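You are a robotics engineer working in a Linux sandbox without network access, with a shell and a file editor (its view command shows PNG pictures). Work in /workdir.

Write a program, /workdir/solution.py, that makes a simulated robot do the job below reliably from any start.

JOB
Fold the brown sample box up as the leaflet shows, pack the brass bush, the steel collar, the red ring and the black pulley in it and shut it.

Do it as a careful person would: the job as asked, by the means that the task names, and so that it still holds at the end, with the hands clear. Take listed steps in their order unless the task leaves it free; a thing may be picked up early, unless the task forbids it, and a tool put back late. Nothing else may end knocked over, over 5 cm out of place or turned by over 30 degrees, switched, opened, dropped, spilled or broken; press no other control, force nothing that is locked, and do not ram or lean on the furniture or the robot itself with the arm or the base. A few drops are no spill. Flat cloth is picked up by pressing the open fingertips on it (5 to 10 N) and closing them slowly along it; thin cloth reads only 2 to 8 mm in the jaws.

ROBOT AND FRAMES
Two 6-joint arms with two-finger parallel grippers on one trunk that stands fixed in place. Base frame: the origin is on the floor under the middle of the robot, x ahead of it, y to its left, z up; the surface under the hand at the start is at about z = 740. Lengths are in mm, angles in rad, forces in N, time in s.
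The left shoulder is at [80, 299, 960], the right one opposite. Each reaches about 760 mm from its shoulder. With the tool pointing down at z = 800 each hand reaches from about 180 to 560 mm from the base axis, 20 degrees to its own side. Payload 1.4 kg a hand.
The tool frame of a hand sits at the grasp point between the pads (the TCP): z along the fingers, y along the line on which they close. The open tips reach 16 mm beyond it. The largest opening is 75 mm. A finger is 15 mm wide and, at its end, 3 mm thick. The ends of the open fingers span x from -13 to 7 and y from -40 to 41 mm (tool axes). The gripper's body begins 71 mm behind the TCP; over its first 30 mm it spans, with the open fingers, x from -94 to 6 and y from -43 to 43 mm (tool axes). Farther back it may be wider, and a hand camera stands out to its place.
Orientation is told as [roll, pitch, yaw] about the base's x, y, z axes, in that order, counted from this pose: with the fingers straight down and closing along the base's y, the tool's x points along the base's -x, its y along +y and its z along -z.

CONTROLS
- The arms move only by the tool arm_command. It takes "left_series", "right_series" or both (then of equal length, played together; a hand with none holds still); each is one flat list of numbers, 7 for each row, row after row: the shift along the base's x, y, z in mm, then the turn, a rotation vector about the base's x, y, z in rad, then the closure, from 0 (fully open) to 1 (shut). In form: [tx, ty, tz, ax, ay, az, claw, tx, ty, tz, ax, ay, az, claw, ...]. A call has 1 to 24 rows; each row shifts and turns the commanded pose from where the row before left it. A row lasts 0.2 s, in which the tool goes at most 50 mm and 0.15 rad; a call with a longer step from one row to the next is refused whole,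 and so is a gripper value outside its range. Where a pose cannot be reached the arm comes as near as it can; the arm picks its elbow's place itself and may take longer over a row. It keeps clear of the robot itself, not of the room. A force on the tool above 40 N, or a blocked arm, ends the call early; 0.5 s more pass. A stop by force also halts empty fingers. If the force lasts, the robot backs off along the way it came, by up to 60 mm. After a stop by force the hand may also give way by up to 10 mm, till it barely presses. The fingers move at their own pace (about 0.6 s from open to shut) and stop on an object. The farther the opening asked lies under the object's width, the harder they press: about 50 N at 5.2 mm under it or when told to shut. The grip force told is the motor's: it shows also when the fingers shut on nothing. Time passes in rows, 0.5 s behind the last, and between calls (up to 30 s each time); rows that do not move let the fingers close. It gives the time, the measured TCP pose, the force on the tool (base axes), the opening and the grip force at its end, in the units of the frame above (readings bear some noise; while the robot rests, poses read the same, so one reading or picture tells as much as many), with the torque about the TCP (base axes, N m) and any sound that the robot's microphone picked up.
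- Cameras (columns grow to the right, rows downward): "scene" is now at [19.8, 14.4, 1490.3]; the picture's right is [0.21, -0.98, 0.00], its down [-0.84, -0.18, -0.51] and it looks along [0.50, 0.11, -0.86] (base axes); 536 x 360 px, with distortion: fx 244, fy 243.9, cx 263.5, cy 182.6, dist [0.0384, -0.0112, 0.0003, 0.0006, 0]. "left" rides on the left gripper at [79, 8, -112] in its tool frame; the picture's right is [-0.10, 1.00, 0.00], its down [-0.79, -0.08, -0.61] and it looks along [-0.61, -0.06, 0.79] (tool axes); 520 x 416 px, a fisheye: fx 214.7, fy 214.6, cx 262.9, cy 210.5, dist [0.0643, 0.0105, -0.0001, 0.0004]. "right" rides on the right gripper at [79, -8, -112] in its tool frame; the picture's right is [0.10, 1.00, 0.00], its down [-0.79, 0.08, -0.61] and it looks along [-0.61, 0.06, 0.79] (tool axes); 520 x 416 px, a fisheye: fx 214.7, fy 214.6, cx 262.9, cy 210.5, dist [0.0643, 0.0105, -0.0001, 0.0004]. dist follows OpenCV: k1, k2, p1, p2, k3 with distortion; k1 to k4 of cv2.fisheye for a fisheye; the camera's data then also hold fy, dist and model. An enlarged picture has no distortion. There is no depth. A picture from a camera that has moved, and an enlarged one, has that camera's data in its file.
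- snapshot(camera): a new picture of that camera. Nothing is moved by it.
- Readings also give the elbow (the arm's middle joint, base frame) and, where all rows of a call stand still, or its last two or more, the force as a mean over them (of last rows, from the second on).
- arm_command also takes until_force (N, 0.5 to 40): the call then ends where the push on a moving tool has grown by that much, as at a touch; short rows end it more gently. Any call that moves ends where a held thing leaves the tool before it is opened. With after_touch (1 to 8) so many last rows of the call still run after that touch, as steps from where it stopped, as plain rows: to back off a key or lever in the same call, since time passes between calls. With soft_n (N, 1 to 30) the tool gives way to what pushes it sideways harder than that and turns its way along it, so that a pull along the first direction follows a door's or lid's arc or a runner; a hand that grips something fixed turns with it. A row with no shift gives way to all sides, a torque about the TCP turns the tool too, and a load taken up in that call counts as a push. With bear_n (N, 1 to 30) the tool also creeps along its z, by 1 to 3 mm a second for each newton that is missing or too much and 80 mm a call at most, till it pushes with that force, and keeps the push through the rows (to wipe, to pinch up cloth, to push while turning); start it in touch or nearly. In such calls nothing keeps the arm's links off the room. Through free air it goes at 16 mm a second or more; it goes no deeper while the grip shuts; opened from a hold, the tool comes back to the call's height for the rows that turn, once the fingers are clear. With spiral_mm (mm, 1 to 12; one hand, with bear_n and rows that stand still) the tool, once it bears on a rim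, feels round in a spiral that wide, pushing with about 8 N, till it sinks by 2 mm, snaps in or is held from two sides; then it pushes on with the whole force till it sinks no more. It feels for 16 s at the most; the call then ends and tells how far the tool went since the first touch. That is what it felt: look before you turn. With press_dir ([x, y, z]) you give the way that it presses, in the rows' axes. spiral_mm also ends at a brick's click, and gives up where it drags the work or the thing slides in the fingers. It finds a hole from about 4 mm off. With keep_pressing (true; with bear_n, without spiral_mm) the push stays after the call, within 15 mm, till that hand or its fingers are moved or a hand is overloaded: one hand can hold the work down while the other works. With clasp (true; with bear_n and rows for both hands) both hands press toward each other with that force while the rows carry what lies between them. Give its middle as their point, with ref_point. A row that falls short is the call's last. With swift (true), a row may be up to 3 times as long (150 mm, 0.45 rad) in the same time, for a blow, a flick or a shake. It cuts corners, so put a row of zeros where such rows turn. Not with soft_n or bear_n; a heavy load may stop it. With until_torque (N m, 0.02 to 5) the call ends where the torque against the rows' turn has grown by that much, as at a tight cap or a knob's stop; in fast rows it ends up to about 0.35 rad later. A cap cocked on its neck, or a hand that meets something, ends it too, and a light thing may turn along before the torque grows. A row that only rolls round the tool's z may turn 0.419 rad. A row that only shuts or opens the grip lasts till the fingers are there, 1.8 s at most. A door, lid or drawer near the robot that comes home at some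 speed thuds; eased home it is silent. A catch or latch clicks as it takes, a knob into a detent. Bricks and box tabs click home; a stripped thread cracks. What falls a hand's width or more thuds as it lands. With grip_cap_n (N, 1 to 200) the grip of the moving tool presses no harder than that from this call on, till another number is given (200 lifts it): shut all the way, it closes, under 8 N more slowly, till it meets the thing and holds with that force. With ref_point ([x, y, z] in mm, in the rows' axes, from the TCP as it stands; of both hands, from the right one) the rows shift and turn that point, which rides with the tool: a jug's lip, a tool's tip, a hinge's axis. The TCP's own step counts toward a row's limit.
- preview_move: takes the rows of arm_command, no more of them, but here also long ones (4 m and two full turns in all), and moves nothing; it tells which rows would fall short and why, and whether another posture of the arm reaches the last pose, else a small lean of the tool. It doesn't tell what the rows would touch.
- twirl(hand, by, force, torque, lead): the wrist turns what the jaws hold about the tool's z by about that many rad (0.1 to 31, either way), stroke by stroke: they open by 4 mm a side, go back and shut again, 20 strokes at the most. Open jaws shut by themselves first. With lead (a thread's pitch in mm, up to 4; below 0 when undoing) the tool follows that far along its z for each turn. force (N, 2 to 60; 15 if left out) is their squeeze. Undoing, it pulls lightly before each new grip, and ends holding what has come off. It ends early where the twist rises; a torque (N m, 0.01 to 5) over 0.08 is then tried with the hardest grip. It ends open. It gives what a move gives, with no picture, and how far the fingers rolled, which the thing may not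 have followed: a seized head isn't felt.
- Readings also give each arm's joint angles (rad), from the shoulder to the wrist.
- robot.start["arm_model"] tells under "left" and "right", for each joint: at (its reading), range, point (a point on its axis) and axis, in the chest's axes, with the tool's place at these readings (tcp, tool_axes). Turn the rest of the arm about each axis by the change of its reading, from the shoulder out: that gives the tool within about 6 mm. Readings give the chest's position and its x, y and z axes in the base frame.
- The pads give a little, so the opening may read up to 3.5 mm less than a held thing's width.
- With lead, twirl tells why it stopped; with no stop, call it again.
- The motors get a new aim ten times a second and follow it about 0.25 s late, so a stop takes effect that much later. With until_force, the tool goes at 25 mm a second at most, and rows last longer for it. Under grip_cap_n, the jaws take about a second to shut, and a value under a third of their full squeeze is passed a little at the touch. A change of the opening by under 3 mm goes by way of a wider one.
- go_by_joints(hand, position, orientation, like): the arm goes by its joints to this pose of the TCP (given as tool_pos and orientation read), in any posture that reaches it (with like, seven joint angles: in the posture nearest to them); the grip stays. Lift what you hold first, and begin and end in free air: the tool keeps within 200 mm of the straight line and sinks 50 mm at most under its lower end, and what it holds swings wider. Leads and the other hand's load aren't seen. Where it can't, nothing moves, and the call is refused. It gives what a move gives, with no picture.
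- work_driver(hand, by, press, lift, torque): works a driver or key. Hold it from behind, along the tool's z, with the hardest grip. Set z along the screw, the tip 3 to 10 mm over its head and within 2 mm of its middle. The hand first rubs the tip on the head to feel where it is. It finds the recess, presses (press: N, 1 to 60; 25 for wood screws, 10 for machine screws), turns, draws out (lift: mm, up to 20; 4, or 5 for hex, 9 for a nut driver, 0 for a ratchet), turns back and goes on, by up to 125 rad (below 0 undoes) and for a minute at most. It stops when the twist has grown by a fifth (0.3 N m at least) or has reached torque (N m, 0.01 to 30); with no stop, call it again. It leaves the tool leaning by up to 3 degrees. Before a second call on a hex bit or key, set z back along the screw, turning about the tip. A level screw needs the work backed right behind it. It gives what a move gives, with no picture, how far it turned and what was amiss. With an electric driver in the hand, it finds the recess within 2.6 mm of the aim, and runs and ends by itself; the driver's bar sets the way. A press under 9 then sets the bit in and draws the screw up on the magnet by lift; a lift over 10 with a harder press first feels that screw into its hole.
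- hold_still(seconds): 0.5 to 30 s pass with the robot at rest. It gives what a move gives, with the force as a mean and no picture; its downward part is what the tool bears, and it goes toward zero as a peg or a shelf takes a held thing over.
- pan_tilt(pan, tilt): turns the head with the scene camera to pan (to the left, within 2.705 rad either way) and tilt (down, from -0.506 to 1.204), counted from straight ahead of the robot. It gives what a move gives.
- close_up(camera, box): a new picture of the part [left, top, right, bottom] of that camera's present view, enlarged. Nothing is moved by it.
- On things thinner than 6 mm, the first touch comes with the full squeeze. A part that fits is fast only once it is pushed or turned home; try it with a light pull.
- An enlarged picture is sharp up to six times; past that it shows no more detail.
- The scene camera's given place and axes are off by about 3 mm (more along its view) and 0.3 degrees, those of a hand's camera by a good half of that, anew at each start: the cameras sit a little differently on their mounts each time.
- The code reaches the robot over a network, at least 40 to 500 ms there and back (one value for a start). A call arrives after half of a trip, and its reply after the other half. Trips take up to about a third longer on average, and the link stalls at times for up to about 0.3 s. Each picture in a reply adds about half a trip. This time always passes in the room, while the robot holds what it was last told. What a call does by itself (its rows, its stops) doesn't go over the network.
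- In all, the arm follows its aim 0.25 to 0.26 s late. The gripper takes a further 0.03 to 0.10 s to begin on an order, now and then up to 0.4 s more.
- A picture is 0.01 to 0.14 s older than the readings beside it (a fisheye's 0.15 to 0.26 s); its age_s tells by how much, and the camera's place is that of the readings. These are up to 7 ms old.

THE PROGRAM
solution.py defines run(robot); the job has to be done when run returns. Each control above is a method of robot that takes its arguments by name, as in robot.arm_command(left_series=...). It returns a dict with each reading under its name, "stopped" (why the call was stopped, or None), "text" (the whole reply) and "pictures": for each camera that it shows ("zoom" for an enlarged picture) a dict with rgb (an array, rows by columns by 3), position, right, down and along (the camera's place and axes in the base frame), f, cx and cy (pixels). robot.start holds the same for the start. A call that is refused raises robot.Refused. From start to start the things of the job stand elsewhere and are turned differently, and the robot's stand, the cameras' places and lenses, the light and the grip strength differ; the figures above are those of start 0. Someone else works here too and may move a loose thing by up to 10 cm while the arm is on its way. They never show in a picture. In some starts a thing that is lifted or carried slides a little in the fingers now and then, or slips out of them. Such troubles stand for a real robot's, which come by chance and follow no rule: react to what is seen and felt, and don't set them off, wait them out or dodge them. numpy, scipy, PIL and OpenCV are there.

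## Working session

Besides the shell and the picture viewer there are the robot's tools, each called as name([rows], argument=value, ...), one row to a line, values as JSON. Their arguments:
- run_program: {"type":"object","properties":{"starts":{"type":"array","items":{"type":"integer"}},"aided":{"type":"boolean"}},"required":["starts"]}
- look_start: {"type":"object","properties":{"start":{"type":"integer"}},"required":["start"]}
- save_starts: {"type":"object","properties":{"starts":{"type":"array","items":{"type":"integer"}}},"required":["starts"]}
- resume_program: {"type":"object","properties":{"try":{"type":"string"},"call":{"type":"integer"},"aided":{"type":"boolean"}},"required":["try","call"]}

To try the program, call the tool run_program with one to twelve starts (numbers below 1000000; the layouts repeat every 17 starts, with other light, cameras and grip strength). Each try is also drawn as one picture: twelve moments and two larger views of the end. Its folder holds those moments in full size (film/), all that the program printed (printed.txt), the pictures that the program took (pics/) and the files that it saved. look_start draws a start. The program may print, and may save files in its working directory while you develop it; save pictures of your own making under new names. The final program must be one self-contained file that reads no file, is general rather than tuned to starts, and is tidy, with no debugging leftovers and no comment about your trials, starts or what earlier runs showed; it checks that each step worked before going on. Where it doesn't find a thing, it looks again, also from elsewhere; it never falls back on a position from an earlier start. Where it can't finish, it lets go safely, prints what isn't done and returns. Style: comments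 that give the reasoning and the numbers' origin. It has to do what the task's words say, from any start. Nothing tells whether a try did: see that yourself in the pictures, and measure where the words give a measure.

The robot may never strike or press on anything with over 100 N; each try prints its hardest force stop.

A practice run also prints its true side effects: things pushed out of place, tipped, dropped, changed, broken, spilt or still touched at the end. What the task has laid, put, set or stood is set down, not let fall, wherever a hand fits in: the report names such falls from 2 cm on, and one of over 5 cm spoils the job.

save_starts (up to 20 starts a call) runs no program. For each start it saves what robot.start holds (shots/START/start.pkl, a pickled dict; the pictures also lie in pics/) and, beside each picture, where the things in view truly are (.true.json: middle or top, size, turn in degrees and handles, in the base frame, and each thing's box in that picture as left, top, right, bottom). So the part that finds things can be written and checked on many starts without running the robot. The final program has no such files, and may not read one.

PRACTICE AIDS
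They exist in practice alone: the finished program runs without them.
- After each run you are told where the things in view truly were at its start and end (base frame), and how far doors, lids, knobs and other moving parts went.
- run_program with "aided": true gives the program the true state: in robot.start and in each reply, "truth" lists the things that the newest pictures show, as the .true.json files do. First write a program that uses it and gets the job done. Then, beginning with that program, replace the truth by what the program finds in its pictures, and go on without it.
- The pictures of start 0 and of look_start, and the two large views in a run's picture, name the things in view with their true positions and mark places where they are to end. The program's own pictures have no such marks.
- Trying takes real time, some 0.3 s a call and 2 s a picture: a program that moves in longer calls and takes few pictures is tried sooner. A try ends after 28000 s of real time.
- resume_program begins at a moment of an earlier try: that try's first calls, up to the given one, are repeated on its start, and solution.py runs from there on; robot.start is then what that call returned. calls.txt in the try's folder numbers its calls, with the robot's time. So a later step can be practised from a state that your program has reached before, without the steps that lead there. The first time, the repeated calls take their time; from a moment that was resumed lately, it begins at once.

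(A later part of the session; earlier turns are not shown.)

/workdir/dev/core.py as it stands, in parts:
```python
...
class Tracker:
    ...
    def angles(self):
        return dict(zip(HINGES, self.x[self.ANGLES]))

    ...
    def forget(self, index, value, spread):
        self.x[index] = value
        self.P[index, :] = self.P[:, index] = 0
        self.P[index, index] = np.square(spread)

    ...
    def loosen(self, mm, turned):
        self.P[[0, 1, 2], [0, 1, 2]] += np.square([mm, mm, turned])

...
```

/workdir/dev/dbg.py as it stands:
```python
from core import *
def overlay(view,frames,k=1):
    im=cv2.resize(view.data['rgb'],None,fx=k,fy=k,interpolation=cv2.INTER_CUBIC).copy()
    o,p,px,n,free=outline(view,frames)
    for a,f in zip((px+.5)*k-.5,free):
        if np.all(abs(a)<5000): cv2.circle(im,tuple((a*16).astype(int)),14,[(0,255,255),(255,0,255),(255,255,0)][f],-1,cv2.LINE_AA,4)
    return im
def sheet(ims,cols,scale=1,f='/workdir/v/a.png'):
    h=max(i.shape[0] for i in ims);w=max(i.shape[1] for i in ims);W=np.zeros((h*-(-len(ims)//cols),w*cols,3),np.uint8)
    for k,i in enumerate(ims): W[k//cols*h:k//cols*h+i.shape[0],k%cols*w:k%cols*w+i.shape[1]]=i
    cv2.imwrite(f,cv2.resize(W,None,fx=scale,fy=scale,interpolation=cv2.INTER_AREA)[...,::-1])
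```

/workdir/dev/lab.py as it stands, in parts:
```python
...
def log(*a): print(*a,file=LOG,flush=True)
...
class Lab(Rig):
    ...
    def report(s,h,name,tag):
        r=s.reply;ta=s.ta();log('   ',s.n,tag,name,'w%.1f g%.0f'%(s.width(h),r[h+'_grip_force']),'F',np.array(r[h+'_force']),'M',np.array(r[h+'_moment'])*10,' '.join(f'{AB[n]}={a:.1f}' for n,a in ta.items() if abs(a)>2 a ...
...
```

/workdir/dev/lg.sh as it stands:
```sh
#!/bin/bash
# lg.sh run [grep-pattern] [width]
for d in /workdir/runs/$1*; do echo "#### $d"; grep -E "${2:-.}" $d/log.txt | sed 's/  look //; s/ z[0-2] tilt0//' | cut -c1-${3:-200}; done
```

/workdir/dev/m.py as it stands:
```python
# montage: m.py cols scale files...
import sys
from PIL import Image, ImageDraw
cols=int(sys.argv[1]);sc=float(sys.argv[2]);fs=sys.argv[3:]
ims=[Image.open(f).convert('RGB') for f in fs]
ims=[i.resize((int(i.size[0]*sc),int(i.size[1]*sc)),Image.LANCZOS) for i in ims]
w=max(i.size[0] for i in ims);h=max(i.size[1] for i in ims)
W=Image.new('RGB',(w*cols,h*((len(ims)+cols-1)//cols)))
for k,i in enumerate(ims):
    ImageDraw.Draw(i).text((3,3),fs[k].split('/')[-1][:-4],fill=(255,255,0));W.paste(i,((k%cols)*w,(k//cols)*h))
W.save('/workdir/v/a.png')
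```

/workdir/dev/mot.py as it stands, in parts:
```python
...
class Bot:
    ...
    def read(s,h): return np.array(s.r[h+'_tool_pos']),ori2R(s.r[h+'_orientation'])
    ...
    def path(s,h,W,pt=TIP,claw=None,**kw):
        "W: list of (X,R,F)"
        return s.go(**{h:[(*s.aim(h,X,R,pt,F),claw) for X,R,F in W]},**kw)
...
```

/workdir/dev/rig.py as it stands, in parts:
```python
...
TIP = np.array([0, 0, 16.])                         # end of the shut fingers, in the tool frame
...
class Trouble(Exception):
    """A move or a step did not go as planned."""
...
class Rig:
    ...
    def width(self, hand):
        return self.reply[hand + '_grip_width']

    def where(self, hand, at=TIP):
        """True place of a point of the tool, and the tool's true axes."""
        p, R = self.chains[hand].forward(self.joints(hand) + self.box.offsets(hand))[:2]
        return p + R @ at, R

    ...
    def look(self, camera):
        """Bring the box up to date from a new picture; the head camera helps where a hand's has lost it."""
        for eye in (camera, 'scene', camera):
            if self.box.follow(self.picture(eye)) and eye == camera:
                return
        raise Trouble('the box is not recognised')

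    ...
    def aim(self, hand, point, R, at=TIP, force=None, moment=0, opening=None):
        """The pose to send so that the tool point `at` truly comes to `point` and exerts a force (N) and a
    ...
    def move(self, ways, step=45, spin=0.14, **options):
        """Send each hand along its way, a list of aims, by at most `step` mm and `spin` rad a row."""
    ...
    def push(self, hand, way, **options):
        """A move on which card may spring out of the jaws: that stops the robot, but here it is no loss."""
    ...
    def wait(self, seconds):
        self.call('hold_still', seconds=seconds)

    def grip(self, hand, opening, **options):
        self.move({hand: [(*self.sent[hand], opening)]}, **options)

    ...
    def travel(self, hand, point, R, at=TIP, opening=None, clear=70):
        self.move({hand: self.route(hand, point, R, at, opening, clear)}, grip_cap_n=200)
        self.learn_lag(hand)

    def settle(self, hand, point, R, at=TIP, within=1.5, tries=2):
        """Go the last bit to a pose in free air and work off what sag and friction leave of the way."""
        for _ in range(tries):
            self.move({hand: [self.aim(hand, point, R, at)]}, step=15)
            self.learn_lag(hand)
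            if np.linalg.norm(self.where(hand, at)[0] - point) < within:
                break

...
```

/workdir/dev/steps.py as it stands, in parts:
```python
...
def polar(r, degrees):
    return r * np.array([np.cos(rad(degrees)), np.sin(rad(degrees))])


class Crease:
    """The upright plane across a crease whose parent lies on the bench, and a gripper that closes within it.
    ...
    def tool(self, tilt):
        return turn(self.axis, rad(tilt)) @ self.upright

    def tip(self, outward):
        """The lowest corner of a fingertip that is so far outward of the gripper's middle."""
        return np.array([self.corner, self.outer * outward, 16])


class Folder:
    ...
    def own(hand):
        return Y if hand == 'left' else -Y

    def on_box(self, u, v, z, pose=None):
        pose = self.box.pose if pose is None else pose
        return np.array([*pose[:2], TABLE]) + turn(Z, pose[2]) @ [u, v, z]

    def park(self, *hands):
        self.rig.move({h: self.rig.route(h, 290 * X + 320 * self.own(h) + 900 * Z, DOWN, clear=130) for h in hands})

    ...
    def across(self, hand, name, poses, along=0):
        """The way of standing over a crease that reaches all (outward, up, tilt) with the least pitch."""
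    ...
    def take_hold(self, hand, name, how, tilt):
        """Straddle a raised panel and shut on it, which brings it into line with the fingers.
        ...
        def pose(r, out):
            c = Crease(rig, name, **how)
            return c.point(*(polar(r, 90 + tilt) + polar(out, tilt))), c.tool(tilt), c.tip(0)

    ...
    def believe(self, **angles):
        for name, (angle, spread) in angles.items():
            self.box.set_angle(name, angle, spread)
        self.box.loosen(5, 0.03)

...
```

resume_program(try="059_start1", call=232, aided=true)

```text
start 1: the program ran to its end; ended at 623 s after 143 calls; force stops 0; side effects: none; picture: runs/060_start1/film.png
truly, at the start (base frame, mm): brown sample box middle [422.0, 85.0, 741.0], turned 154.0 degrees; brass bush middle [466.0, 335.0, 750.0], turned 19.0 degrees; brown sample box inside top [421.0, 84.0, 743.0], turned 154.0 degrees; steel collar middle [650.0, -270.0, 748.0], turned -135.0 degrees; red ring middle [504.0, -323.0, 749.0], turned 139.0 degrees; black pulley middle [615.0, 423.0, 749.0], turned 102.0 degrees; brown sample box lid middle [337.0, -92.0, 741.0], turned to -0.0 degrees (shut 90.0, open 0.0); brown sample box lid flap middle [298.0, -174.0, 741.0], turned to 0.0 degrees (shut 90.0, open 0.0); brown sample box right lid wing middle [241.0, -49.0, 741.0], turned to 0.0 degrees (shut 90.0, open 0.0); brown sample box back wall middle [378.0, -6.0, 741.0], turned to -0.0 degrees (shut 90.0, open 0.0); brown sample box left lid wing middle [431.0, -140.0, 741.0], turned to 0.0 degrees (shut 90.0, open 0.0); brown sample box right back ear middle [275.0, 45.0, 741.0], turned to 0.0 degrees (shut 90.0, open 0.0); brown sample box left back ear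 middle [483.0, -55.0, 741.0], turned to 0.0 degrees (shut 90.0, open 0.0); brown sample box right side middle [318.0, 135.0, 741.0], turned to 0.0 degrees (shut 90.0, open 0.0); brown sample box left side middle [526.0, 35.0, 741.0], turned to 0.0 degrees (shut 90.0, open 0.0); brown sample box front wall middle [466.0, 176.0, 741.0], turned to -0.0 degrees (shut 90.0, open 0.0)
truly, at the end (base frame, mm): brown sample box middle [393.0, 111.0, 741.0], turned -178.0 degrees; brass bush middle [466.0, 335.0, 750.0], turned 19.0 degrees; brown sample box inside top [393.0, 109.0, 743.0], turned -178.0 degrees; steel collar middle [650.0, -270.0, 748.0], turned -135.0 degrees; red ring middle [504.0, -323.0, 749.0], turned 139.0 degrees; black pulley middle [615.0, 423.0, 749.0], turned 102.0 degrees; brown sample box right front ear middle [328.0, 182.0, 766.0], turned to 89.6 degrees (shut 90.0, open 0.0); brown sample box wall top middle [391.0, 184.0, 790.0], turned to 80.0 degrees (shut 90.0, open 0.0); brown sample box front wall middle [390.0, 188.0, 766.0], turned to 89.5 degrees (shut 90.0, open 0.0); brown sample box inner wall middle [391.0, 180.0, 767.0], turned to 99.0 degrees (shut 90.0, open 0.0); brown sample box lid flap middle [402.0, -160.0, 761.0], turned to 80.1 degrees (shut 90.0, open 0.0); brown sample box left front ear middle [453.0, 186.0, 766.0], turned to 89.6 degrees (shut 90.0, open 0.0); brown sample box right side middle [301.0, 108.0, 766.0], turned to 88.7 degrees (shut 90.0, open 0.0); brown sample box right lid wing middle [309.0, -91.0, 759.0], turned to 79.3 degrees (shut 90.0, open 0.0); brown sample box lid middle [399.0, -85.0, 741.0], turned to -0.0 degrees (shut 90.0, open 0.0); brown sample box left side middle [485.0, 114.0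, 766.0], turned to 88.7 degrees (shut 90.0, open 0.0)
truly, parts that move: brown sample box lid turns from 90 (shut) to 0 (open) degrees: -0 at the start, -0.1 to 0.9 on the way, -0 at the end; brown sample box lid flap turns from 90 (shut) to 0 (open) degrees: 0 at the start, 0 to 140.3 on the way, 80.1 at the end; brown sample box right lid wing turns from 90 (shut) to 0 (open) degrees: 0 at the start, 0 to 139 on the way, 79.3 at the end; brown sample box back wall turns from 90 (shut) to 0 (open) degrees: -0 at the start, -0.1 to -0 on the way, 0 at the end; brown sample box left lid wing turns from 90 (shut) to 0 (open) degrees: 0 at the start, 0 to 139.6 on the way, 79.3 at the end; brown sample box right back ear turns from 90 (shut) to 0 (open) degrees: 0 at the start, 0 to 76 on the way, 75.5 at the end; brown sample box left back ear turns from 90 (shut) to 0 (open) degrees: 0 at the start, 0 to 77.1 on the way, 76.5 at the end; brown sample box right side turns from 90 (shut) to 0 (open) degrees: 0 at the start, 0 to 92.1 on the way, 88.7 at the end
```

```bash
cd /workdir; dev/lg.sh 060 . 250 | sed -E 's/ (fr|to|in|s[+-]|[fb]e[+-])=[-0-9]+\([-0-9]+\)//g'
```

```text
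#### /workdir/runs/060_start1
resumed 0.82 /workdir/runs/059_start1/state.pkl call 232
right 0.99 174 d0 #234 t391 box 381,112,179 (true 384,110,179)
    240 shut wing+ w60.2 g13 F [-3.1  0.3 22.2] M [-0.2 -5.8  0.2] 
    242 held wing+ w56.4 g9 F [-1.7 -0.3 22.7] M [ 0.2 -7.3  0.7] w+=30.4
right 1.00 177 d0 #246 t412 box 381,111,179 (true 384,110,179) w+=13(13)
right 0.99 160 d0 #248 t414 box 382,111,179 (true 384,110,179) w+=13(13)
    254 shut wing+ w41.9 g7 F [-1.7  0.2 16.8] M [-0.9 -3.4 -0.2] w+=12.8
    256 held wing+ w34.8 g10 F [-2.  -0.7 11.9] M [ 0.7 -1.3  1.3] w+=66.0
    260 shut wing+ w16.5 g4 F [-1.9 -2.2 16.3] M [-0.7 -2.6  0.5] w+=62.3
    262 held wing+ w11.3 g13 F [-2.3 -0.3 11.5] M [-4.1 -6.5  2.5] w+=117.7
right 1.00 159 d0 #266 t447 box 383,111,179 (true 390,110,178) w+=66(66)
right 1.00 202 d0 #268 t449 box 384,112,179 (true 390,110,178) w+=66(66)
    271 caught wing+ w3.5 g2 F [-1.1  0.   0. ] M [ 0.1 -0.6  0.2] w+=88.5
    272 pinched wing+ w2.2 g57 F [ 0.4 -0.1 -0.3] M [ 0.1 -0.3 -0.2] w+=90.3
    274 over wing+ w2.2 g57 F [-1.8 -1.4  2. ] M [ 0.8 -0.1  1.1] w+=139.0
right 1.00 181 d0 #278 t466 box 386,111,178 (true 390,108,178) w+=81(80)
== wing 278
right 1.00 144 d0 #280 t468 box 388,109,178 (true 390,108,178) w+=81(80)
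    286 shut wing- w57.8 g11 F [ 0.8  0.  20.7] M [ 0.   3.  -0.2] 
    288 held wing- w54.5 g10 F [-1.   0.  23.2] M [ 0.8  8.  -0.1] w-=27.0
right 0.99 135 d0 #292 t490 box 390,106,178 (true 392,108,178) w+=81(80) w-=12(10)
right 1.00 153 d0 #294 t491 box 390,106,178 (true 392,108,178) w+=81(80) w-=12(10)
    300 shut wing- w43.2 g9 F [ 0.  -0.7 13.2] M [-0.3  3.6 -0.4] w-=9.6
    302 held wing- w35.9 g10 F [-6.9 -2.6 19.6] M [0.6 3.9 0.1] w-=60.9
    306 shut wing- w35.4 g8 F [ 2.2 -0.4 13.9] M [-0.5  2.2  0.2] w-=28.0
    308 held wing- w32.4 g8 F [-5.4 -1.4 20. ] M [1.7 2.8 0.5] w-=81.9
right 0.98 155 d0 #312 t524 box 391,107,180 (true 392,109,181) w+=81(80) w-=47(45)
right 0.99 153 d0 #314 t526 box 390,107,181 (true 392,109,181) w+=81(80) w-=47(45)
   > 317 stopped in row 6 (right hand): the held thing left the tool; the commanded pose is now the measured one
    319 caught wing- w3.8 g4 F [-1.9 -1.8  0.5] M [0.2 0.3 0.2] w-=84.3
    320 pinched wing- w2.2 g57 F [ 0.2 -0.8  1.6] M [0.9 0.6 0.5] w-=88.2
    322 over wing- w2.2 g57 F [-2.2 -1.4  7.2] M [0.4 0.2 0.2] w-=139.6
right 0.99 142 d0 #326 t544 box 395,112,181 (true 399,116,181) w+=81(79) w-=80(79)
== wing 326
right 0.97 175 d0 #328 t548 box 395,115,180 (true 399,116,181) w+=81(79) w-=80(79)
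    334 shut flap w60.2 g10 F [-0.3 -1.1 21.1] M [1.3 0.9 0. ] 
    336 held flap w57.8 g12 F [-0.3 -1.4 23.2] M [ 7.2  0.7 -0.4] fl=29.2
right 0.96 161 d0 #340 t569 box 394,114,181 (true 397,114,181) fl=12(11) w+=81(79) w-=80(79)
right 0.96 160 d0 #342 t570 box 394,114,181 (true 397,114,181) fl=11(11) w+=81(79) w-=80(79)
    347 shut flap w42.7 g9 F [-0.5 -0.1 16.8] M [ 2.2 -0.4 -0.4] fl=10.9
    349 held flap w35.1 g9 F [-0.3 -0.4 15.2] M [ 1.8 -1.  -0.9] fl=64.4
    353 shut flap w33.2 g11 F [-0.3 -3.  17.6] M [ 3.  -1.1 -1. ] fl=30.4
    355 held flap w28.4 g10 F [-1.2  0.3 15.9] M [ 0.7 -2.  -0.8] fl=87.7
right 0.96 162 d0 #359 t601 box 394,113,181 (true 398,112,181) fl=48(47) w+=81(79) w-=80(79)
right 0.97 144 d0 #361 t603 box 395,114,181 (true 398,112,181) fl=48(47) w+=81(79) w-=80(79)
   > 364 stopped in row 6 (right hand): the held thing left the tool; the commanded pose is now the measured one
    366 caught flap w3.8 g3 F [-0.5 -1.6  0.5] M [ 0.9  0.  -0.6] fl=85.6
    367 pinched flap w1.9 g57 F [-0.4  0.4 -1.1] M [ 0.5 -1.3  0.6] fl=88.9
    369 over flap w1.9 g57 F [ 0.3 -1.6  3.5] M [-0.1 -0.2 -0.1] fl=140.3
right 0.95 142 d0 #373 t620 box 393,111,181 (true 393,111,182) fl=82(80) w+=81(79) w-=80(79)
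== flap 373
scene 0.99 271 d0 #375 t623 box 391,113,182 (true 393,111,182) fl=82(80) w+=81(79) w-=80(79)
== parked 375
END #375 t623 box 391,113,182 (true 393,111,182) fl=82(80) w+=81(79) w-=80(79)
```

```bash
cd /workdir
python3 - <<'E'
s=open('dev/steps.py').read()
s+='''
    def hold_front(self):
        """The lead hand takes the box by its double wall."""
        rig, hand = self.rig, self.lead
        c = Crease(rig, 'front', -X)
        rig.travel(hand, c.point(-3, 80), c.tool(0), opening=40, clear=90)
        rig.look(hand)
        c = Crease(rig, 'front', -X)
        rig.settle(hand, c.point(-3, 62), c.tool(0), tries=1)
        rig.move({hand: [rig.aim(hand, c.point(-3, 25), c.tool(0))]}, step=12)
        rig.grip(hand, 0)
        rig.report(hand, 'front', 'pinched')
        if not 5 < rig.width(hand) < 12:
            raise Trouble('the front wall is not between the fingers')
        rig.push(hand, [rig.aim(hand, c.point(-3, 25), c.tool(0), force=-7 * Z)], step=8)

    def lift_lid(self):
        """Take the lid off the bench by its flap, so that a fingertip gets under it."""
        rig, hand = self.rig, self.rear
        r = self.take_hold(hand, 'flap', dict(camera=-X), 0)
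        c = Crease(rig, 'back', -X)

        def at(back, lid, flap, lift=0, r=r):
            place = polar(48.5, back) + polar(143, back + lid) + polar(r, back + lid + flap)
            return rig.aim(hand, c.point(*place), c.tool(back + lid + flap - 90), force=c.way(*polar(lift, back + 90)))

        rig.push(hand, [at(8, 6, 85, 1), at(18, 11, 82, 1.5), at(30, 12, 80, 1.5)], step=15)
        rig.report(hand, 'lid', 'lifted')
        rig.wait(2)
        rig.push(hand, [at(17, 3, 80)], step=20)
        rig.grip(hand, 35)
        rig.move({hand: [at(17, 3, 80, r=65)]}, step=20)
        self.believe(back=(16, 8), lid=(3, 3))
        rig.look(hand)

    def on_lid(self, c, back, lid, r=125, off=0, force=0):
        """Aim for the rear hand's shut fingertips on the lid's outer face, r from its crease."""
        place = polar(48.5, back) + polar(r, back + lid) + polar(3 + off, back + lid - 90)
        return c.point(*place), c.tool(-45), TIP, c.way(*polar(force, back + lid + 90))

    def behind_lid(self):
        rig, hand = self.rig, self.rear
        for first in (True, False):
            c, back, lid = Crease(rig, 'back', -X), self.box.angles['back'], self.box.angles['lid']
            if first:
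                rig.travel(hand, *self.on_lid(c, back, lid, 175, 30)[:2], opening=0, clear=220)
                rig.look(hand)
        rig.settle(hand, *self.on_lid(c, back, lid, 125, 20)[:2], tries=1)
        return c, back, lid

    def raise_back(self):
        rig, hand = self.rig, self.rear
        c, back, lid = self.behind_lid()
        way = [(b, 15) for b in np.linspace(back, 90, 7)]
        rig.move({hand: [rig.aim(hand, *self.on_lid(c, b, l, force=2)) for b, l in way]}, step=15)
        rig.report(hand, 'lid', 'up')
        rig.wait(2)
        rig.move({hand: [rig.aim(hand, *self.on_lid(c, b, 5, off=off)) for b, off in ((80, 0), (65, 0), (50, 10), (45, 40))]},
                 step=25)
        self.believe(back=(48, 10), lid=(8, 6))
        rig.look(hand)

    def centre_box(self):
        """Slide the box to where both hands reach into it, and let go."""
        rig, hand = self.rig, self.lead
        point, R = rig.where(hand)
        shift = np.r_[self.station[0], 10 * self.own(hand)[1], 0] - self.on_box(0, 0, 0) * [1, 1, 0]
        rig.push(hand, [rig.aim(hand, point + k * shift, R, force=-2 * Z) for k in (0, 0.5, 1)], step=15)
        self.box.forget(np.arange(2), self.box.pose[:2] + (rig.where(hand)[0] - point)[:2], [5, 5])
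        rig.grip(hand, 40)
        rig.move({hand: [rig.aim(hand, point + shift + 70 * Z, R)]}, step=20)
        self.box.loosen(3, 0.04)
        rig.look(hand)
'''
open('dev/steps.py','w').write(s)
E
cat > solution.py <<'E'
import sys
sys.path.insert(0,'/workdir/dev')
from lab import *
from steps import *
@guarded
def run(g,j):
    j.hold_front(); j.lift_lid(); log('== lifted',g.n); j.raise_back(); log('== back',g.n); j.park(j.rear); j.centre_box()
    j.park(*HANDS); g.look('scene'); log('== parked',g.n)
E
cat > dev/lid.sh <<'E'
#!/bin/bash
/workdir/dev/lg.sh $1 "${2:-.}" 330 | sed -E 's/ (fr|to|in|s[+-]|fe[+-])=[-0-9.]+(\([-0-9]+\))?//g'
E
chmod +x dev/lid.sh
```

```text
(no output)
```

resume_program(try="060_start1", call=375, aided=true)

```text
start 1: the program ran to its end; ended at 639 s after 12 calls; force stops 0; side effects: sample box front is still touched; sample box inner is still touched; sample box flap is still touched; picture: runs/061_start1/film.png
truly, at the start (base frame, mm): brown sample box middle [422.0, 85.0, 741.0], turned 154.0 degrees; brass bush middle [466.0, 335.0, 750.0], turned 19.0 degrees; brown sample box inside top [421.0, 84.0, 743.0], turned 154.0 degrees; steel collar middle [650.0, -270.0, 748.0], turned -135.0 degrees; red ring middle [504.0, -323.0, 749.0], turned 139.0 degrees; black pulley middle [615.0, 423.0, 749.0], turned 102.0 degrees; brown sample box lid middle [337.0, -92.0, 741.0], turned to -0.0 degrees (shut 90.0, open 0.0); brown sample box lid flap middle [298.0, -174.0, 741.0], turned to 0.0 degrees (shut 90.0, open 0.0); brown sample box right lid wing middle [241.0, -49.0, 741.0], turned to 0.0 degrees (shut 90.0, open 0.0); brown sample box back wall middle [378.0, -6.0, 741.0], turned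 to -0.0 degrees (shut 90.0, open 0.0); brown sample box left lid wing middle [431.0, -140.0, 741.0], turned to 0.0 degrees (shut 90.0, open 0.0); brown sample box right back ear middle [275.0, 45.0, 741.0], turned to 0.0 degrees (shut 90.0, open 0.0); brown sample box left back ear middle [483.0, -55.0, 741.0], turned to 0.0 degrees (shut 90.0, open 0.0); brown sample box right side middle [318.0, 135.0, 741.0], turned to 0.0 degrees (shut 90.0, open 0.0); brown sample box left side middle [526.0, 35.0, 741.0], turned to 0.0 degrees (shut 90.0, open 0.0); brown sample box front wall middle [466.0, 176.0, 741.0], turned to -0.0 degrees (shut 90.0, open 0.0)
truly, at the end (base frame, mm): brown sample box middle [393.0, 108.0, 742.0], turned -178.0 degrees; brass bush middle [466.0, 335.0, 750.0], turned 19.0 degrees; brown sample box inside top [393.0, 107.0, 743.0], turned -178.0 degrees; steel collar middle [650.0, -270.0, 748.0], turned -135.0 degrees; red ring middle [504.0, -323.0, 749.0], turned 139.0 degrees; black pulley middle [615.0, 423.0, 749.0], turned 102.0 degrees; brown sample box wall top middle [391.0, 182.0, 790.0], turned to 79.5 degrees (shut 90.0, open 0.0); brown sample box lid flap middle [401.0, -159.0, 761.0], turned to 90.0 degrees (shut 90.0, open 0.0); brown sample box inner wall middle [391.0, 179.0, 767.0], turned to 100.9 degrees (shut 90.0, open 0.0); brown sample box front wall middle [391.0, 185.0, 766.0], turned to 89.7 degrees (shut 90.0, open 0.0); brown sample box left front ear middle [453.0, 184.0, 766.0], turned to 89.6 degrees (shut 90.0, open 0.0); brown sample box lid middle [399.0, -88.0, 741.0], turned to 0.0 degrees (shut 90.0, open 0.0); brown sample box right lid wing middle [309.0, -94.0, 759.0], turned to 79.3 degrees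 (shut 90.0, open 0.0); brown sample box left lid wing middle [490.0, -88.0, 759.0], turned to 79.2 degrees (shut 90.0, open 0.0); brown sample box right side middle [301.0, 105.0, 766.0], turned to 88.7 degrees (shut 90.0, open 0.0); brown sample box left side middle [485.0, 111.0, 766.0], turned to 88.7 degrees (shut 90.0, open 0.0)
truly, parts that move: brown sample box lid turns from 90 (shut) to 0 (open) degrees: -0 at the start, -0.1 to 0.9 on the way, 0 at the end; brown sample box lid flap turns from 90 (shut) to 0 (open) degrees: 0 at the start, 0 to 140.3 on the way, 90 at the end; brown sample box right lid wing turns from 90 (shut) to 0 (open) degrees: 0 at the start, 0 to 139 on the way, 79.3 at the end; brown sample box back wall turns from 90 (shut) to 0 (open) degrees: -0 at the start, -0.1 to -0 on the way, -0.1 at the end; brown sample box left lid wing turns from 90 (shut) to 0 (open) degrees: 0 at the start, 0 to 139.6 on the way, 79.2 at the end; brown sample box right back ear turns from 90 (shut) to 0 (open) degrees: 0 at the start, 0 to 76 on the way, 75.5 at the end; brown sample box left back ear turns from 90 (shut) to 0 (open) degrees: 0 at the start, 0 to 77.1 on the way, 76.5 at the end; brown sample box right side turns from 90 (shut) to 0 (open) degrees: 0 at the start, 0 to 88.7 on the way, 88.7 at the end
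```

```bash
cd /workdir; dev/lid.sh 061; python3 dev/m.py 3 0.8 runs/061_start1/film/*{03,05,07,08,09,11}_*
```

```text
#### /workdir/runs/061_start1
resumed 0.7 /workdir/runs/060_start1/state.pkl call 375
left 1.00 198 d0 #377 t626 box 391,112,182 (true 393,111,182) fl=82(80) be+=77(76) w+=81(79) be-=77(76) w-=80(79)
    380 pinched front w8.6 g57 F [0.4 0.1 0.3] M [-0.8  0.5  0.2]
right 0.94 159 d0 #383 t633 box 391,112,182 (true 393,108,182) fl=82(80) be+=77(76) w+=81(79) be-=77(76) w-=80(79)
    386 caught flap w4.3 g0 F [ 0.1 -1.7  0.1] M [ 0.3 -0.1  0. ] fl=88.6
    387 pinched flap w2.2 g57 F [ 0.7  0.1 -0.7] M [ 0.1  0.1 -0.8] fl=90.0
  File "solution.py", line 7, in run
    j.hold_front(); j.lift_lid(); log('== lifted',g.n); j.raise_back(); log('== back',g.n); j.park(j.rear); j.centre_box()
  File "/workdir/dev/steps.py", line 442, in lift_lid
    rig.push(hand, [at(8, 6, 85, 1), at(18, 11, 82, 1.5), at(30, 12, 80, 1.5)], step=15)
  File "/workdir/dev/steps.py", line 440, in at
    return rig.aim(hand, c.point(*place), c.tool(back + lid + flap - 90), force=c.way(*polar(lift, back + 90)))
  File "/workdir/dev/rig.py", line 81, in aim
    raise Trouble(f'the {hand} hand does not reach {np.round(point)}')
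rig.Trouble: the right hand does not reach [ 397. -102.  878.]
END #387 t639 box 391,112,182 (true 393,108,182) fl=82(90) be+=77(76) w+=81(79) be-=77(76) w-=80(79)
```

View /workdir/v/a.png

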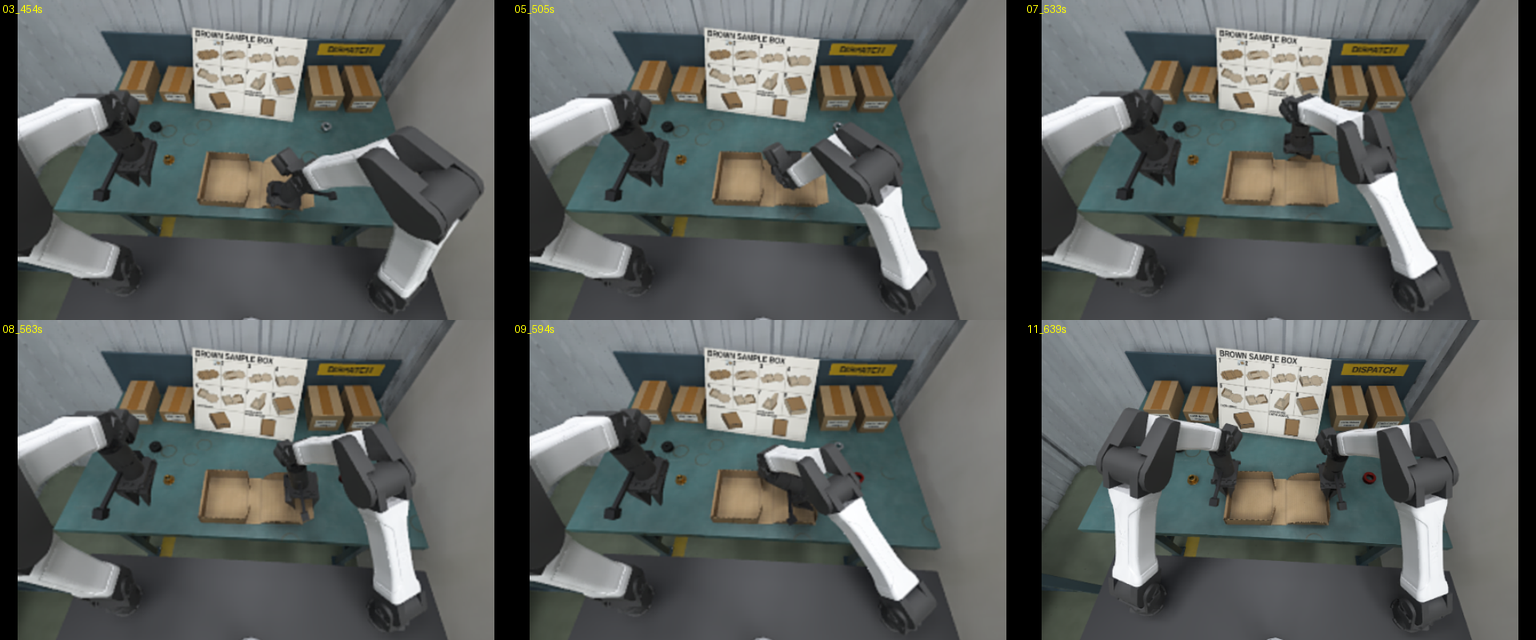

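```bash
cd /workdir; python3 - <<'E'
s=open('dev/steps.py').read()
s=s.replace("""        r = self.take_hold(hand, 'flap', dict(camera=-X), 0)
        c = Crease(rig, 'back', -X)
""","""        how = self.across(hand, 'flap', [(0, 20, 0), (-48, 130, 28)], 20)
        r = self.take_hold(hand, 'flap', how, 0)
        c = Crease(rig, 'back', **how)
""")
s=s.replace("""            return rig.aim(hand, c.point(*place), c.tool(back + lid + flap - 90), force=c.way(*polar(lift, back + 90)))
""","""            return rig.aim(hand, c.point(*place), c.tool(back + lid + flap - 90), c.tip(0), c.way(*polar(lift, back + 90)))
""")
s=s.replace("at(30, 12, 80, 1.5)], step=15)","at(26, 12, 80, 1.5)], step=15)").replace("at(17, 3, 80","at(14, 3, 80").replace("back=(16, 8), lid=(3, 3)","back=(13, 8), lid=(3, 3)")
open('dev/steps.py','w').write(s)
E
cat solution.py; tail -75 dev/steps.py | head -40
```

```text
import sys
sys.path.insert(0,'/workdir/dev')
from lab import *
from steps import *
@guarded
def run(g,j):
    j.hold_front(); j.lift_lid(); log('== lifted',g.n); j.raise_back(); log('== back',g.n); j.park(j.rear); j.centre_box()
    j.park(*HANDS); g.look('scene'); log('== parked',g.n)
        rig.look(hand)

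    def hold_front(self):
        """The lead hand takes the box by its double wall."""
        rig, hand = self.rig, self.lead
        c = Crease(rig, 'front', -X)
        rig.travel(hand, c.point(-3, 80), c.tool(0), opening=40, clear=90)
        rig.look(hand)
        c = Crease(rig, 'front', -X)
        rig.settle(hand, c.point(-3, 62), c.tool(0), tries=1)
        rig.move({hand: [rig.aim(hand, c.point(-3, 25), c.tool(0))]}, step=12)
        rig.grip(hand, 0)
        rig.report(hand, 'front', 'pinched')
        if not 5 < rig.width(hand) < 12:
            raise Trouble('the front wall is not between the fingers')
        rig.push(hand, [rig.aim(hand, c.point(-3, 25), c.tool(0), force=-7 * Z)], step=8)

    def lift_lid(self):
        """Take the lid off the bench by its flap, so that a fingertip gets under it."""
        rig, hand = self.rig, self.rear
        how = self.across(hand, 'flap', [(0, 20, 0), (-48, 130, 28)], 20)
        r = self.take_hold(hand, 'flap', how, 0)
        c = Crease(rig, 'back', **how)

        def at(back, lid, flap, lift=0, r=r):
            place = polar(48.5, back) + polar(143, back + lid) + polar(r, back + lid + flap)
            return rig.aim(hand, c.point(*place), c.tool(back + lid + flap - 90), c.tip(0), c.way(*polar(lift, back + 90)))

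        rig.push(hand, [at(8, 6, 85, 1), at(18, 11, 82, 1.5), at(26, 12, 80, 1.5)], step=15)
        rig.report(hand, 'lid', 'lifted')
        rig.wait(2)
        rig.push(hand, [at(14, 3, 80)], step=20)
        rig.grip(hand, 35)
        rig.move({hand: [at(14, 3, 80, r=65)]}, step=20)
        self.believe(back=(13, 8), lid=(3, 3))
        rig.look(hand)

    def on_lid(self, c, back, lid, r=125, off=0, force=0):
        """Aim for the rear hand's shut fingertips on the lid's outer face, r from its crease."""
        place = polar(48.5, back) + polar(r, back + lid) + polar(3 + off, back + lid - 90)
```

resume_program(try="060_start1", call=375, aided=true)

```text
start 1: the program ran to its end; ended at 656 s after 22 calls; force stops 1, the hardest at 40 N; side effects: sample box front is still touched; sample box inner is still touched; picture: runs/062_start1/film.png
truly, at the start (base frame, mm): brown sample box middle [422.0, 85.0, 741.0], turned 154.0 degrees; brass bush middle [466.0, 335.0, 750.0], turned 19.0 degrees; brown sample box inside top [421.0, 84.0, 743.0], turned 154.0 degrees; steel collar middle [650.0, -270.0, 748.0], turned -135.0 degrees; red ring middle [504.0, -323.0, 749.0], turned 139.0 degrees; black pulley middle [615.0, 423.0, 749.0], turned 102.0 degrees; brown sample box lid middle [337.0, -92.0, 741.0], turned to -0.0 degrees (shut 90.0, open 0.0); brown sample box lid flap middle [298.0, -174.0, 741.0], turned to 0.0 degrees (shut 90.0, open 0.0); brown sample box right lid wing middle [241.0, -49.0, 741.0], turned to 0.0 degrees (shut 90.0, open 0.0); brown sample box back wall middle [378.0, -6.0, 741.0], turned to -0.0 degrees (shut 90.0, open 0.0); brown sample box left lid wing middle [431.0, -140.0, 741.0],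 turned to 0.0 degrees (shut 90.0, open 0.0); brown sample box right back ear middle [275.0, 45.0, 741.0], turned to 0.0 degrees (shut 90.0, open 0.0); brown sample box left back ear middle [483.0, -55.0, 741.0], turned to 0.0 degrees (shut 90.0, open 0.0); brown sample box right side middle [318.0, 135.0, 741.0], turned to 0.0 degrees (shut 90.0, open 0.0); brown sample box left side middle [526.0, 35.0, 741.0], turned to 0.0 degrees (shut 90.0, open 0.0); brown sample box front wall middle [466.0, 176.0, 741.0], turned to -0.0 degrees (shut 90.0, open 0.0)
truly, at the end (base frame, mm): brown sample box middle [393.0, 108.0, 742.0], turned -178.0 degrees; brass bush middle [466.0, 335.0, 750.0], turned 19.0 degrees; brown sample box inside top [393.0, 106.0, 743.0], turned -178.0 degrees; steel collar middle [650.0, -270.0, 748.0], turned -135.0 degrees; red ring middle [504.0, -323.0, 749.0], turned 139.0 degrees; black pulley middle [615.0, 423.0, 749.0], turned 102.0 degrees; brown sample box wall top middle [391.0, 181.0, 790.0], turned to 80.1 degrees (shut 90.0, open 0.0); brown sample box inner wall middle [391.0, 178.0, 767.0], turned to 100.4 degrees (shut 90.0, open 0.0); brown sample box front wall middle [391.0, 185.0, 766.0], turned to 89.8 degrees (shut 90.0, open 0.0); brown sample box lid flap middle [401.0, -160.0, 778.0], turned to 79.8 degrees (shut 90.0, open 0.0); brown sample box right front ear middle [328.0, 179.0, 766.0], turned to 89.6 degrees (shut 90.0, open 0.0); brown sample box lid middle [399.0, -88.0, 750.0], turned to 7.3 degrees (shut 90.0, open 0.0); brown sample box right side middle [301.0, 105.0, 766.0], turned to 88.8 degrees (shut 90.0, open 0.0); brown sample box left side middle [485.0, 111.0, 766.0], turned to 88.8 degrees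 (shut 90.0, open 0.0); brown sample box left lid wing middle [490.0, -86.0, 768.0], turned to 79.2 degrees (shut 90.0, open 0.0); brown sample box right lid wing middle [309.0, -92.0, 768.0], turned to 79.3 degrees (shut 90.0, open 0.0)
truly, parts that move: brown sample box lid turns from 90 (shut) to 0 (open) degrees: -0 at the start, -0 to 25.6 on the way, 7.3 at the end; brown sample box lid flap turns from 90 (shut) to 0 (open) degrees: 0 at the start, 0 to 90.1 on the way, 79.8 at the end; brown sample box right lid wing turns from 90 (shut) to 0 (open) degrees: 0 at the start, 0 to 79.3 on the way, 79.3 at the end; brown sample box back wall turns from 90 (shut) to 0 (open) degrees: -0 at the start, -0 to -0 on the way, -0 at the end; brown sample box left lid wing turns from 90 (shut) to 0 (open) degrees: 0 at the start, 0 to 79.3 on the way, 79.2 at the end; brown sample box right back ear turns from 90 (shut) to 0 (open) degrees: 0 at the start, 0 to 75.5 on the way, 75.5 at the end; brown sample box left back ear turns from 90 (shut) to 0 (open) degrees: 0 at the start, 0 to 76.5 on the way, 76.5 at the end; brown sample box right side turns from 90 (shut) to 0 (open) degrees: 0 at the start, 0 to 88.8 on the way, 88.8 at the end
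```

```bash
cd /workdir; ls runs | tail -3; dev/lid.sh 062; python3 dev/m.py 3 0.8 $(ls runs/062_start1/ov*.png | tail -6)
```

```text
060_start1
061_start1
062_start1
#### /workdir/runs/062_start1
resumed 0.0 /workdir/runs/061_start1/state.pkl call 375
left 1.00 198 d0 #377 t626 box 391,112,182 (true 393,111,182) fl=82(80) be+=77(76) w+=81(79) be-=77(76) w-=80(79)
    380 pinched front w8.6 g57 F [0.3 0.4 0.4] M [-1.   0.2  0. ]
right 0.94 175 d0 #383 t633 box 391,112,182 (true 393,108,182) fl=81(80) be+=77(76) w+=81(79) be-=77(76) w-=80(79)
    386 caught flap w4.3 g0 F [0.8 0.  0.1] M [-0.2  0.   0.2] fl=88.6
    387 pinched flap w2.2 g57 F [0.  0.2 0.1] M [-0.1 -0.4  0.3] fl=90.1
    388 lifted lid w1.9 g57 F [-4.8 -4.7 -1.1] M [ 0.4 -3.   1.5] li=25.6 fl=77.0 w+=79.3 w-=79.3 be+=75.5 be-=76.5
right 0.94 163 d0 #393 t648 box 390,111,182 (true 393,108,182) li=4(7) fl=81(80) be+=77(76) w+=81(79) be-=77(76) w-=80(79)
== lifted 393
right 0.90 130 d133 #395 t652 box 390,112,182 (true 393,108,182) li=5(7) fl=81(80) be+=77(76) w+=81(79) be-=77(76) w-=80(79)
   > 396 stopped in row 4 (right hand): the force on the tool passed its limit at 40 N (the readings are from after the stop); the commanded pose is now the measured one
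  File "/workdir/dev/steps.py", line 469, in raise_back
    c, back, lid = self.behind_lid()
  File "/workdir/dev/steps.py", line 464, in behind_lid
    rig.settle(hand, *self.on_lid(c, back, lid, 125, 20)[:2], tries=1)
  File "/workdir/dev/rig.py", line 167, in settle
    self.move({hand: [self.aim(hand, point, R, at)]}, step=15)
  File "/workdir/dev/rig.py", line 122, in move
    raise Trouble(reply['stopped'] or 'a pose was out of reach')
rig.Trouble: stopped in row 4 (right hand): the force on the tool passed its limit at 40 N (the readings are from after the stop); the commanded pose is now the measured one
END #397 t656 box 390,112,182 (true 393,108,182) li=5(7) fl=81(80) be+=77(76) w+=81(79) be-=77(76) w-=80(79)
```

View /workdir/v/a.png

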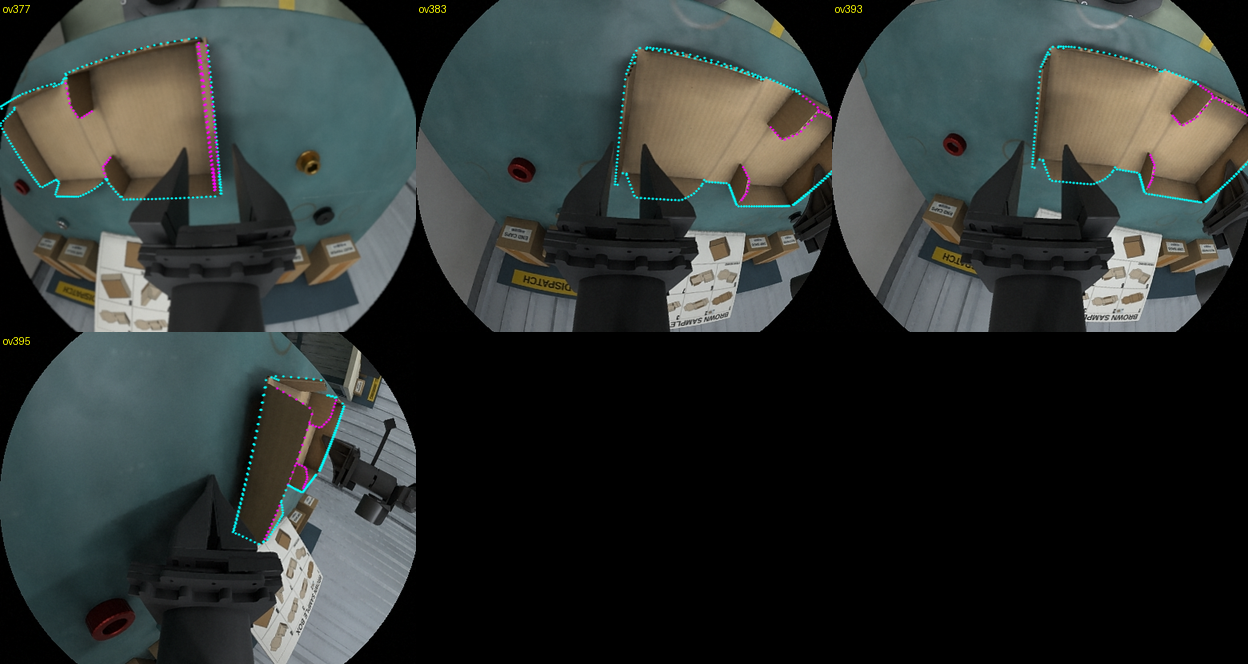

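```bash
cd /workdir
python3 - <<'E'
s=open('dev/steps.py').read()
a=s.index("    def lift_lid(self):");b=s.index("    def centre_box(")
s=s[:a]+'''    def lift_lid(self):
        """Take the lid off the bench by the friction of a fingertip that presses on the flap's root."""
        rig, hand = self.rig, self.rear

        def at(lid, off=0, up=9, force=0):
            c = Crease(rig, 'lid', -X)
            place = polar(147 + off, lid) + polar(up, lid + 90)
            return c.point(*place), c.tool(-38), TIP, c.way(*polar(force, lid + 160))

        rig.travel(hand, *at(0, 25, 45)[:2], opening=0, clear=110)
        rig.look(hand)
        rig.settle(hand, *at(0, 14, 11)[:2])
        rig.move({hand: [rig.aim(hand, *at(0, force=5))]}, step=5)
        rig.move({hand: [rig.aim(hand, *at(lid, force=5)) for lid in np.linspace(5, 48, 6)]}, step=12)
        rig.report(hand, 'lid', 'lifted')
        rig.wait(2)
        rig.move({hand: [rig.aim(hand, *at(36, force=3)), rig.aim(hand, *at(26)), rig.aim(hand, *at(24, 30))]}, step=15)
        self.believe(back=(2, 3), lid=(22, 8))
        rig.look(hand)

    def on_lid(self, c, back, lid, r=120, off=0, force=0):
        """Aim for the rear hand's shut fingertips on the lid's outer face, r from its crease."""
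        place = polar(48.5, back) + polar(r, back + lid) + polar(3 + off, back + lid - 90)
        return c.point(*place), c.tool(-50), TIP, c.way(*polar(force, back + lid + 80))

    def raise_back(self):
        rig, hand = self.rig, self.rear
        c, back, lid = Crease(rig, 'back', -X), self.box.angles['back'], self.box.angles['lid']
        rig.move({hand: [rig.aim(hand, *self.on_lid(c, back, lid, 165, 16))]}, step=20)
        rig.settle(hand, *self.on_lid(c, back, lid, 118, 16)[:2], tries=1)
        for b in np.linspace(back, 90, 7)[1:]:
            rig.move({hand: [rig.aim(hand, *self.on_lid(c, b, lid + 10, 115 + b / 7, force=2))]}, step=15)
            rig.report(hand, 'lid', 'up %.0f' % b)
        rig.wait(2)
        rig.move({hand: [rig.aim(hand, *self.on_lid(c, b, lid, off=off)) for b, off in ((80, 0), (65, 0), (50, 10), (45, 40))]},
                 step=25)
        self.believe(back=(48, 10), lid=(lid + 3, 8))
        rig.look(hand)

'''+s[b:]
open('dev/steps.py','w').write(s)
E
cat > solution.py <<'E'
import sys
sys.path.insert(0,'/workdir/dev')
from lab import *
from steps import *
@guarded
def run(g,j):
    j.lift_lid(); log('== lifted',g.n); j.raise_back(); log('== back',g.n); j.park(j.rear); j.centre_box()
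    j.park(*HANDS); g.look('scene'); log('== parked',g.n)
E
```

```text
(no output)
```

resume_program(try="062_start1", call=381, aided=true)

```text
start 1: the program ran to its end; ended at 651 s after 13 calls; force stops 1, the hardest at 40 N; side effects: sample box front is still touched; sample box inner is still touched; picture: runs/063_start1/film.png
truly, at the start (base frame, mm): brown sample box middle [422.0, 85.0, 741.0], turned 154.0 degrees; brass bush middle [466.0, 335.0, 750.0], turned 19.0 degrees; brown sample box inside top [421.0, 84.0, 743.0], turned 154.0 degrees; steel collar middle [650.0, -270.0, 748.0], turned -135.0 degrees; red ring middle [504.0, -323.0, 749.0], turned 139.0 degrees; black pulley middle [615.0, 423.0, 749.0], turned 102.0 degrees; brown sample box lid middle [337.0, -92.0, 741.0], turned to -0.0 degrees (shut 90.0, open 0.0); brown sample box lid flap middle [298.0, -174.0, 741.0], turned to 0.0 degrees (shut 90.0, open 0.0); brown sample box right lid wing middle [241.0, -49.0, 741.0], turned to 0.0 degrees (shut 90.0, open 0.0); brown sample box back wall middle [378.0, -6.0, 741.0], turned to -0.0 degrees (shut 90.0, open 0.0); brown sample box left lid wing middle [431.0, -140.0, 741.0], turned to 0.0 degrees (shut 90.0, open 0.0); brown sample box right back ear middle [275.0, 45.0, 741.0], turned to 0.0 degrees (shut 90.0, open 0.0); brown sample box left back ear middle [483.0, -55.0, 741.0], turned to 0.0 degrees (shut 90.0, open 0.0); brown sample box right side middle [318.0, 135.0, 741.0], turned to 0.0 degrees (shut 90.0, open 0.0); brown sample box left side middle [526.0, 35.0, 741.0], turned to 0.0 degrees (shut 90.0, open 0.0); brown sample box front wall middle [466.0, 176.0, 741.0], turned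 to -0.0 degrees (shut 90.0, open 0.0)
truly, at the end (base frame, mm): brown sample box middle [393.0, 110.0, 741.0], turned -178.0 degrees; brass bush middle [466.0, 335.0, 750.0], turned 19.0 degrees; brown sample box inside top [393.0, 109.0, 743.0], turned -178.0 degrees; steel collar middle [650.0, -270.0, 748.0], turned -135.0 degrees; red ring middle [504.0, -323.0, 749.0], turned 139.0 degrees; black pulley middle [615.0, 423.0, 749.0], turned 102.0 degrees; brown sample box wall top middle [391.0, 183.0, 790.0], turned to 80.1 degrees (shut 90.0, open 0.0); brown sample box inner wall middle [391.0, 180.0, 767.0], turned to 100.4 degrees (shut 90.0, open 0.0); brown sample box front wall middle [391.0, 187.0, 766.0], turned to 90.2 degrees (shut 90.0, open 0.0); brown sample box lid flap middle [401.0, -161.0, 761.0], turned to 80.0 degrees (shut 90.0, open 0.0); brown sample box lid middle [399.0, -86.0, 742.0], turned to -0.0 degrees (shut 90.0, open 0.0); brown sample box right side middle [301.0, 107.0, 766.0], turned to 88.8 degrees (shut 90.0, open 0.0); brown sample box left side middle [485.0, 113.0, 766.0], turned to 88.8 degrees (shut 90.0, open 0.0); brown sample box right lid wing middle [309.0, -92.0, 759.0], turned to 79.3 degrees (shut 90.0, open 0.0); brown sample box left lid wing middle [489.0, -86.0, 759.0], turned to 79.2 degrees (shut 90.0, open 0.0); brown sample box right back ear middle [330.0, 28.0, 766.0], turned to 75.5 degrees (shut 90.0, open 0.0)
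truly, parts that move: brown sample box lid turns from 90 (shut) to 0 (open) degrees: -0 at the start, -0 to 0.2 on the way, -0 at the end; brown sample box lid flap turns from 90 (shut) to 0 (open) degrees: 0 at the start, 0 to 111.6 on the way, 80 at the end; brown sample box right lid wing turns from 90 (shut) to 0 (open) degrees: 0 at the start, 0 to 79.3 on the way, 79.3 at the end; brown sample box back wall turns from 90 (shut) to 0 (open) degrees: -0 at the start, -0 to -0 on the way, -0 at the end; brown sample box left lid wing turns from 90 (shut) to 0 (open) degrees: 0 at the start, 0 to 79.3 on the way, 79.2 at the end; brown sample box right back ear turns from 90 (shut) to 0 (open) degrees: 0 at the start, 0 to 75.5 on the way, 75.5 at the end; brown sample box left back ear turns from 90 (shut) to 0 (open) degrees: 0 at the start, 0 to 76.5 on the way, 76.5 at the end; brown sample box right side turns from 90 (shut) to 0 (open) degrees: 0 at the start, 0 to 88.8 on the way, 88.8 at the end
```

```bash
cd /workdir; dev/lid.sh 063; python3 dev/m.py 3 0.8 $(ls runs/063_start1/ov*.png | tail -6)
```

```text
#### /workdir/runs/063_start1
resumed 0.37 /workdir/runs/062_start1/state.pkl call 381
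right 0.96 192 d0 #383 t633 box 391,113,182 (true 393,108,182) fl=81(80) be+=77(76) w+=81(79) be-=77(76) w-=80(79)
    386 lifted lid w0.0 g43 F [-0.7  0.3 -0.2] M [-0.3  0.1  0. ] fl=80.0 w+=79.3 w-=79.2 be+=75.5 be-=76.5
right 0.65 105 d133 #389 t645 box 391,113,182 (true 393,110,182) li=22(0) fl=81(80) be+=77(76) w+=81(79) be-=77(76) w-=80(79)
scene 0.99 238 d0 #390 t645 box 391,112,182 (true 393,110,182) li=3(0) fl=81(80) be+=77(76) w+=81(79) be-=77(76) w-=80(79)
right 0.95 223 d0 #391 t645 box 391,112,182 (true 393,110,182) fl=81(80) be+=77(76) w+=81(79) be-=77(76) w-=80(79)
== lifted 391
   > 393 stopped in row 4 (right hand): the force on the tool passed its limit at 40 N (the readings are from after the stop); the commanded pose is now the measured one
  File "solution.py", line 7, in run
    j.lift_lid(); log('== lifted',g.n); j.raise_back(); log('== back',g.n); j.park(j.rear); j.centre_box()
  File "/workdir/dev/steps.py", line 461, in raise_back
    rig.settle(hand, *self.on_lid(c, back, lid, 118, 16)[:2], tries=1)
  File "/workdir/dev/rig.py", line 167, in settle
    self.move({hand: [self.aim(hand, point, R, at)]}, step=15)
  File "/workdir/dev/rig.py", line 122, in move
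    raise Trouble(reply['stopped'] or 'a pose was out of reach')
rig.Trouble: stopped in row 4 (right hand): the force on the tool passed its limit at 40 N (the readings are from after the stop); the commanded pose is now the measured one
END #394 t651 box 391,112,182 (true 393,110,182) fl=81(80) be+=77(76) w+=81(79) be-=77(76) w-=80(79)
```

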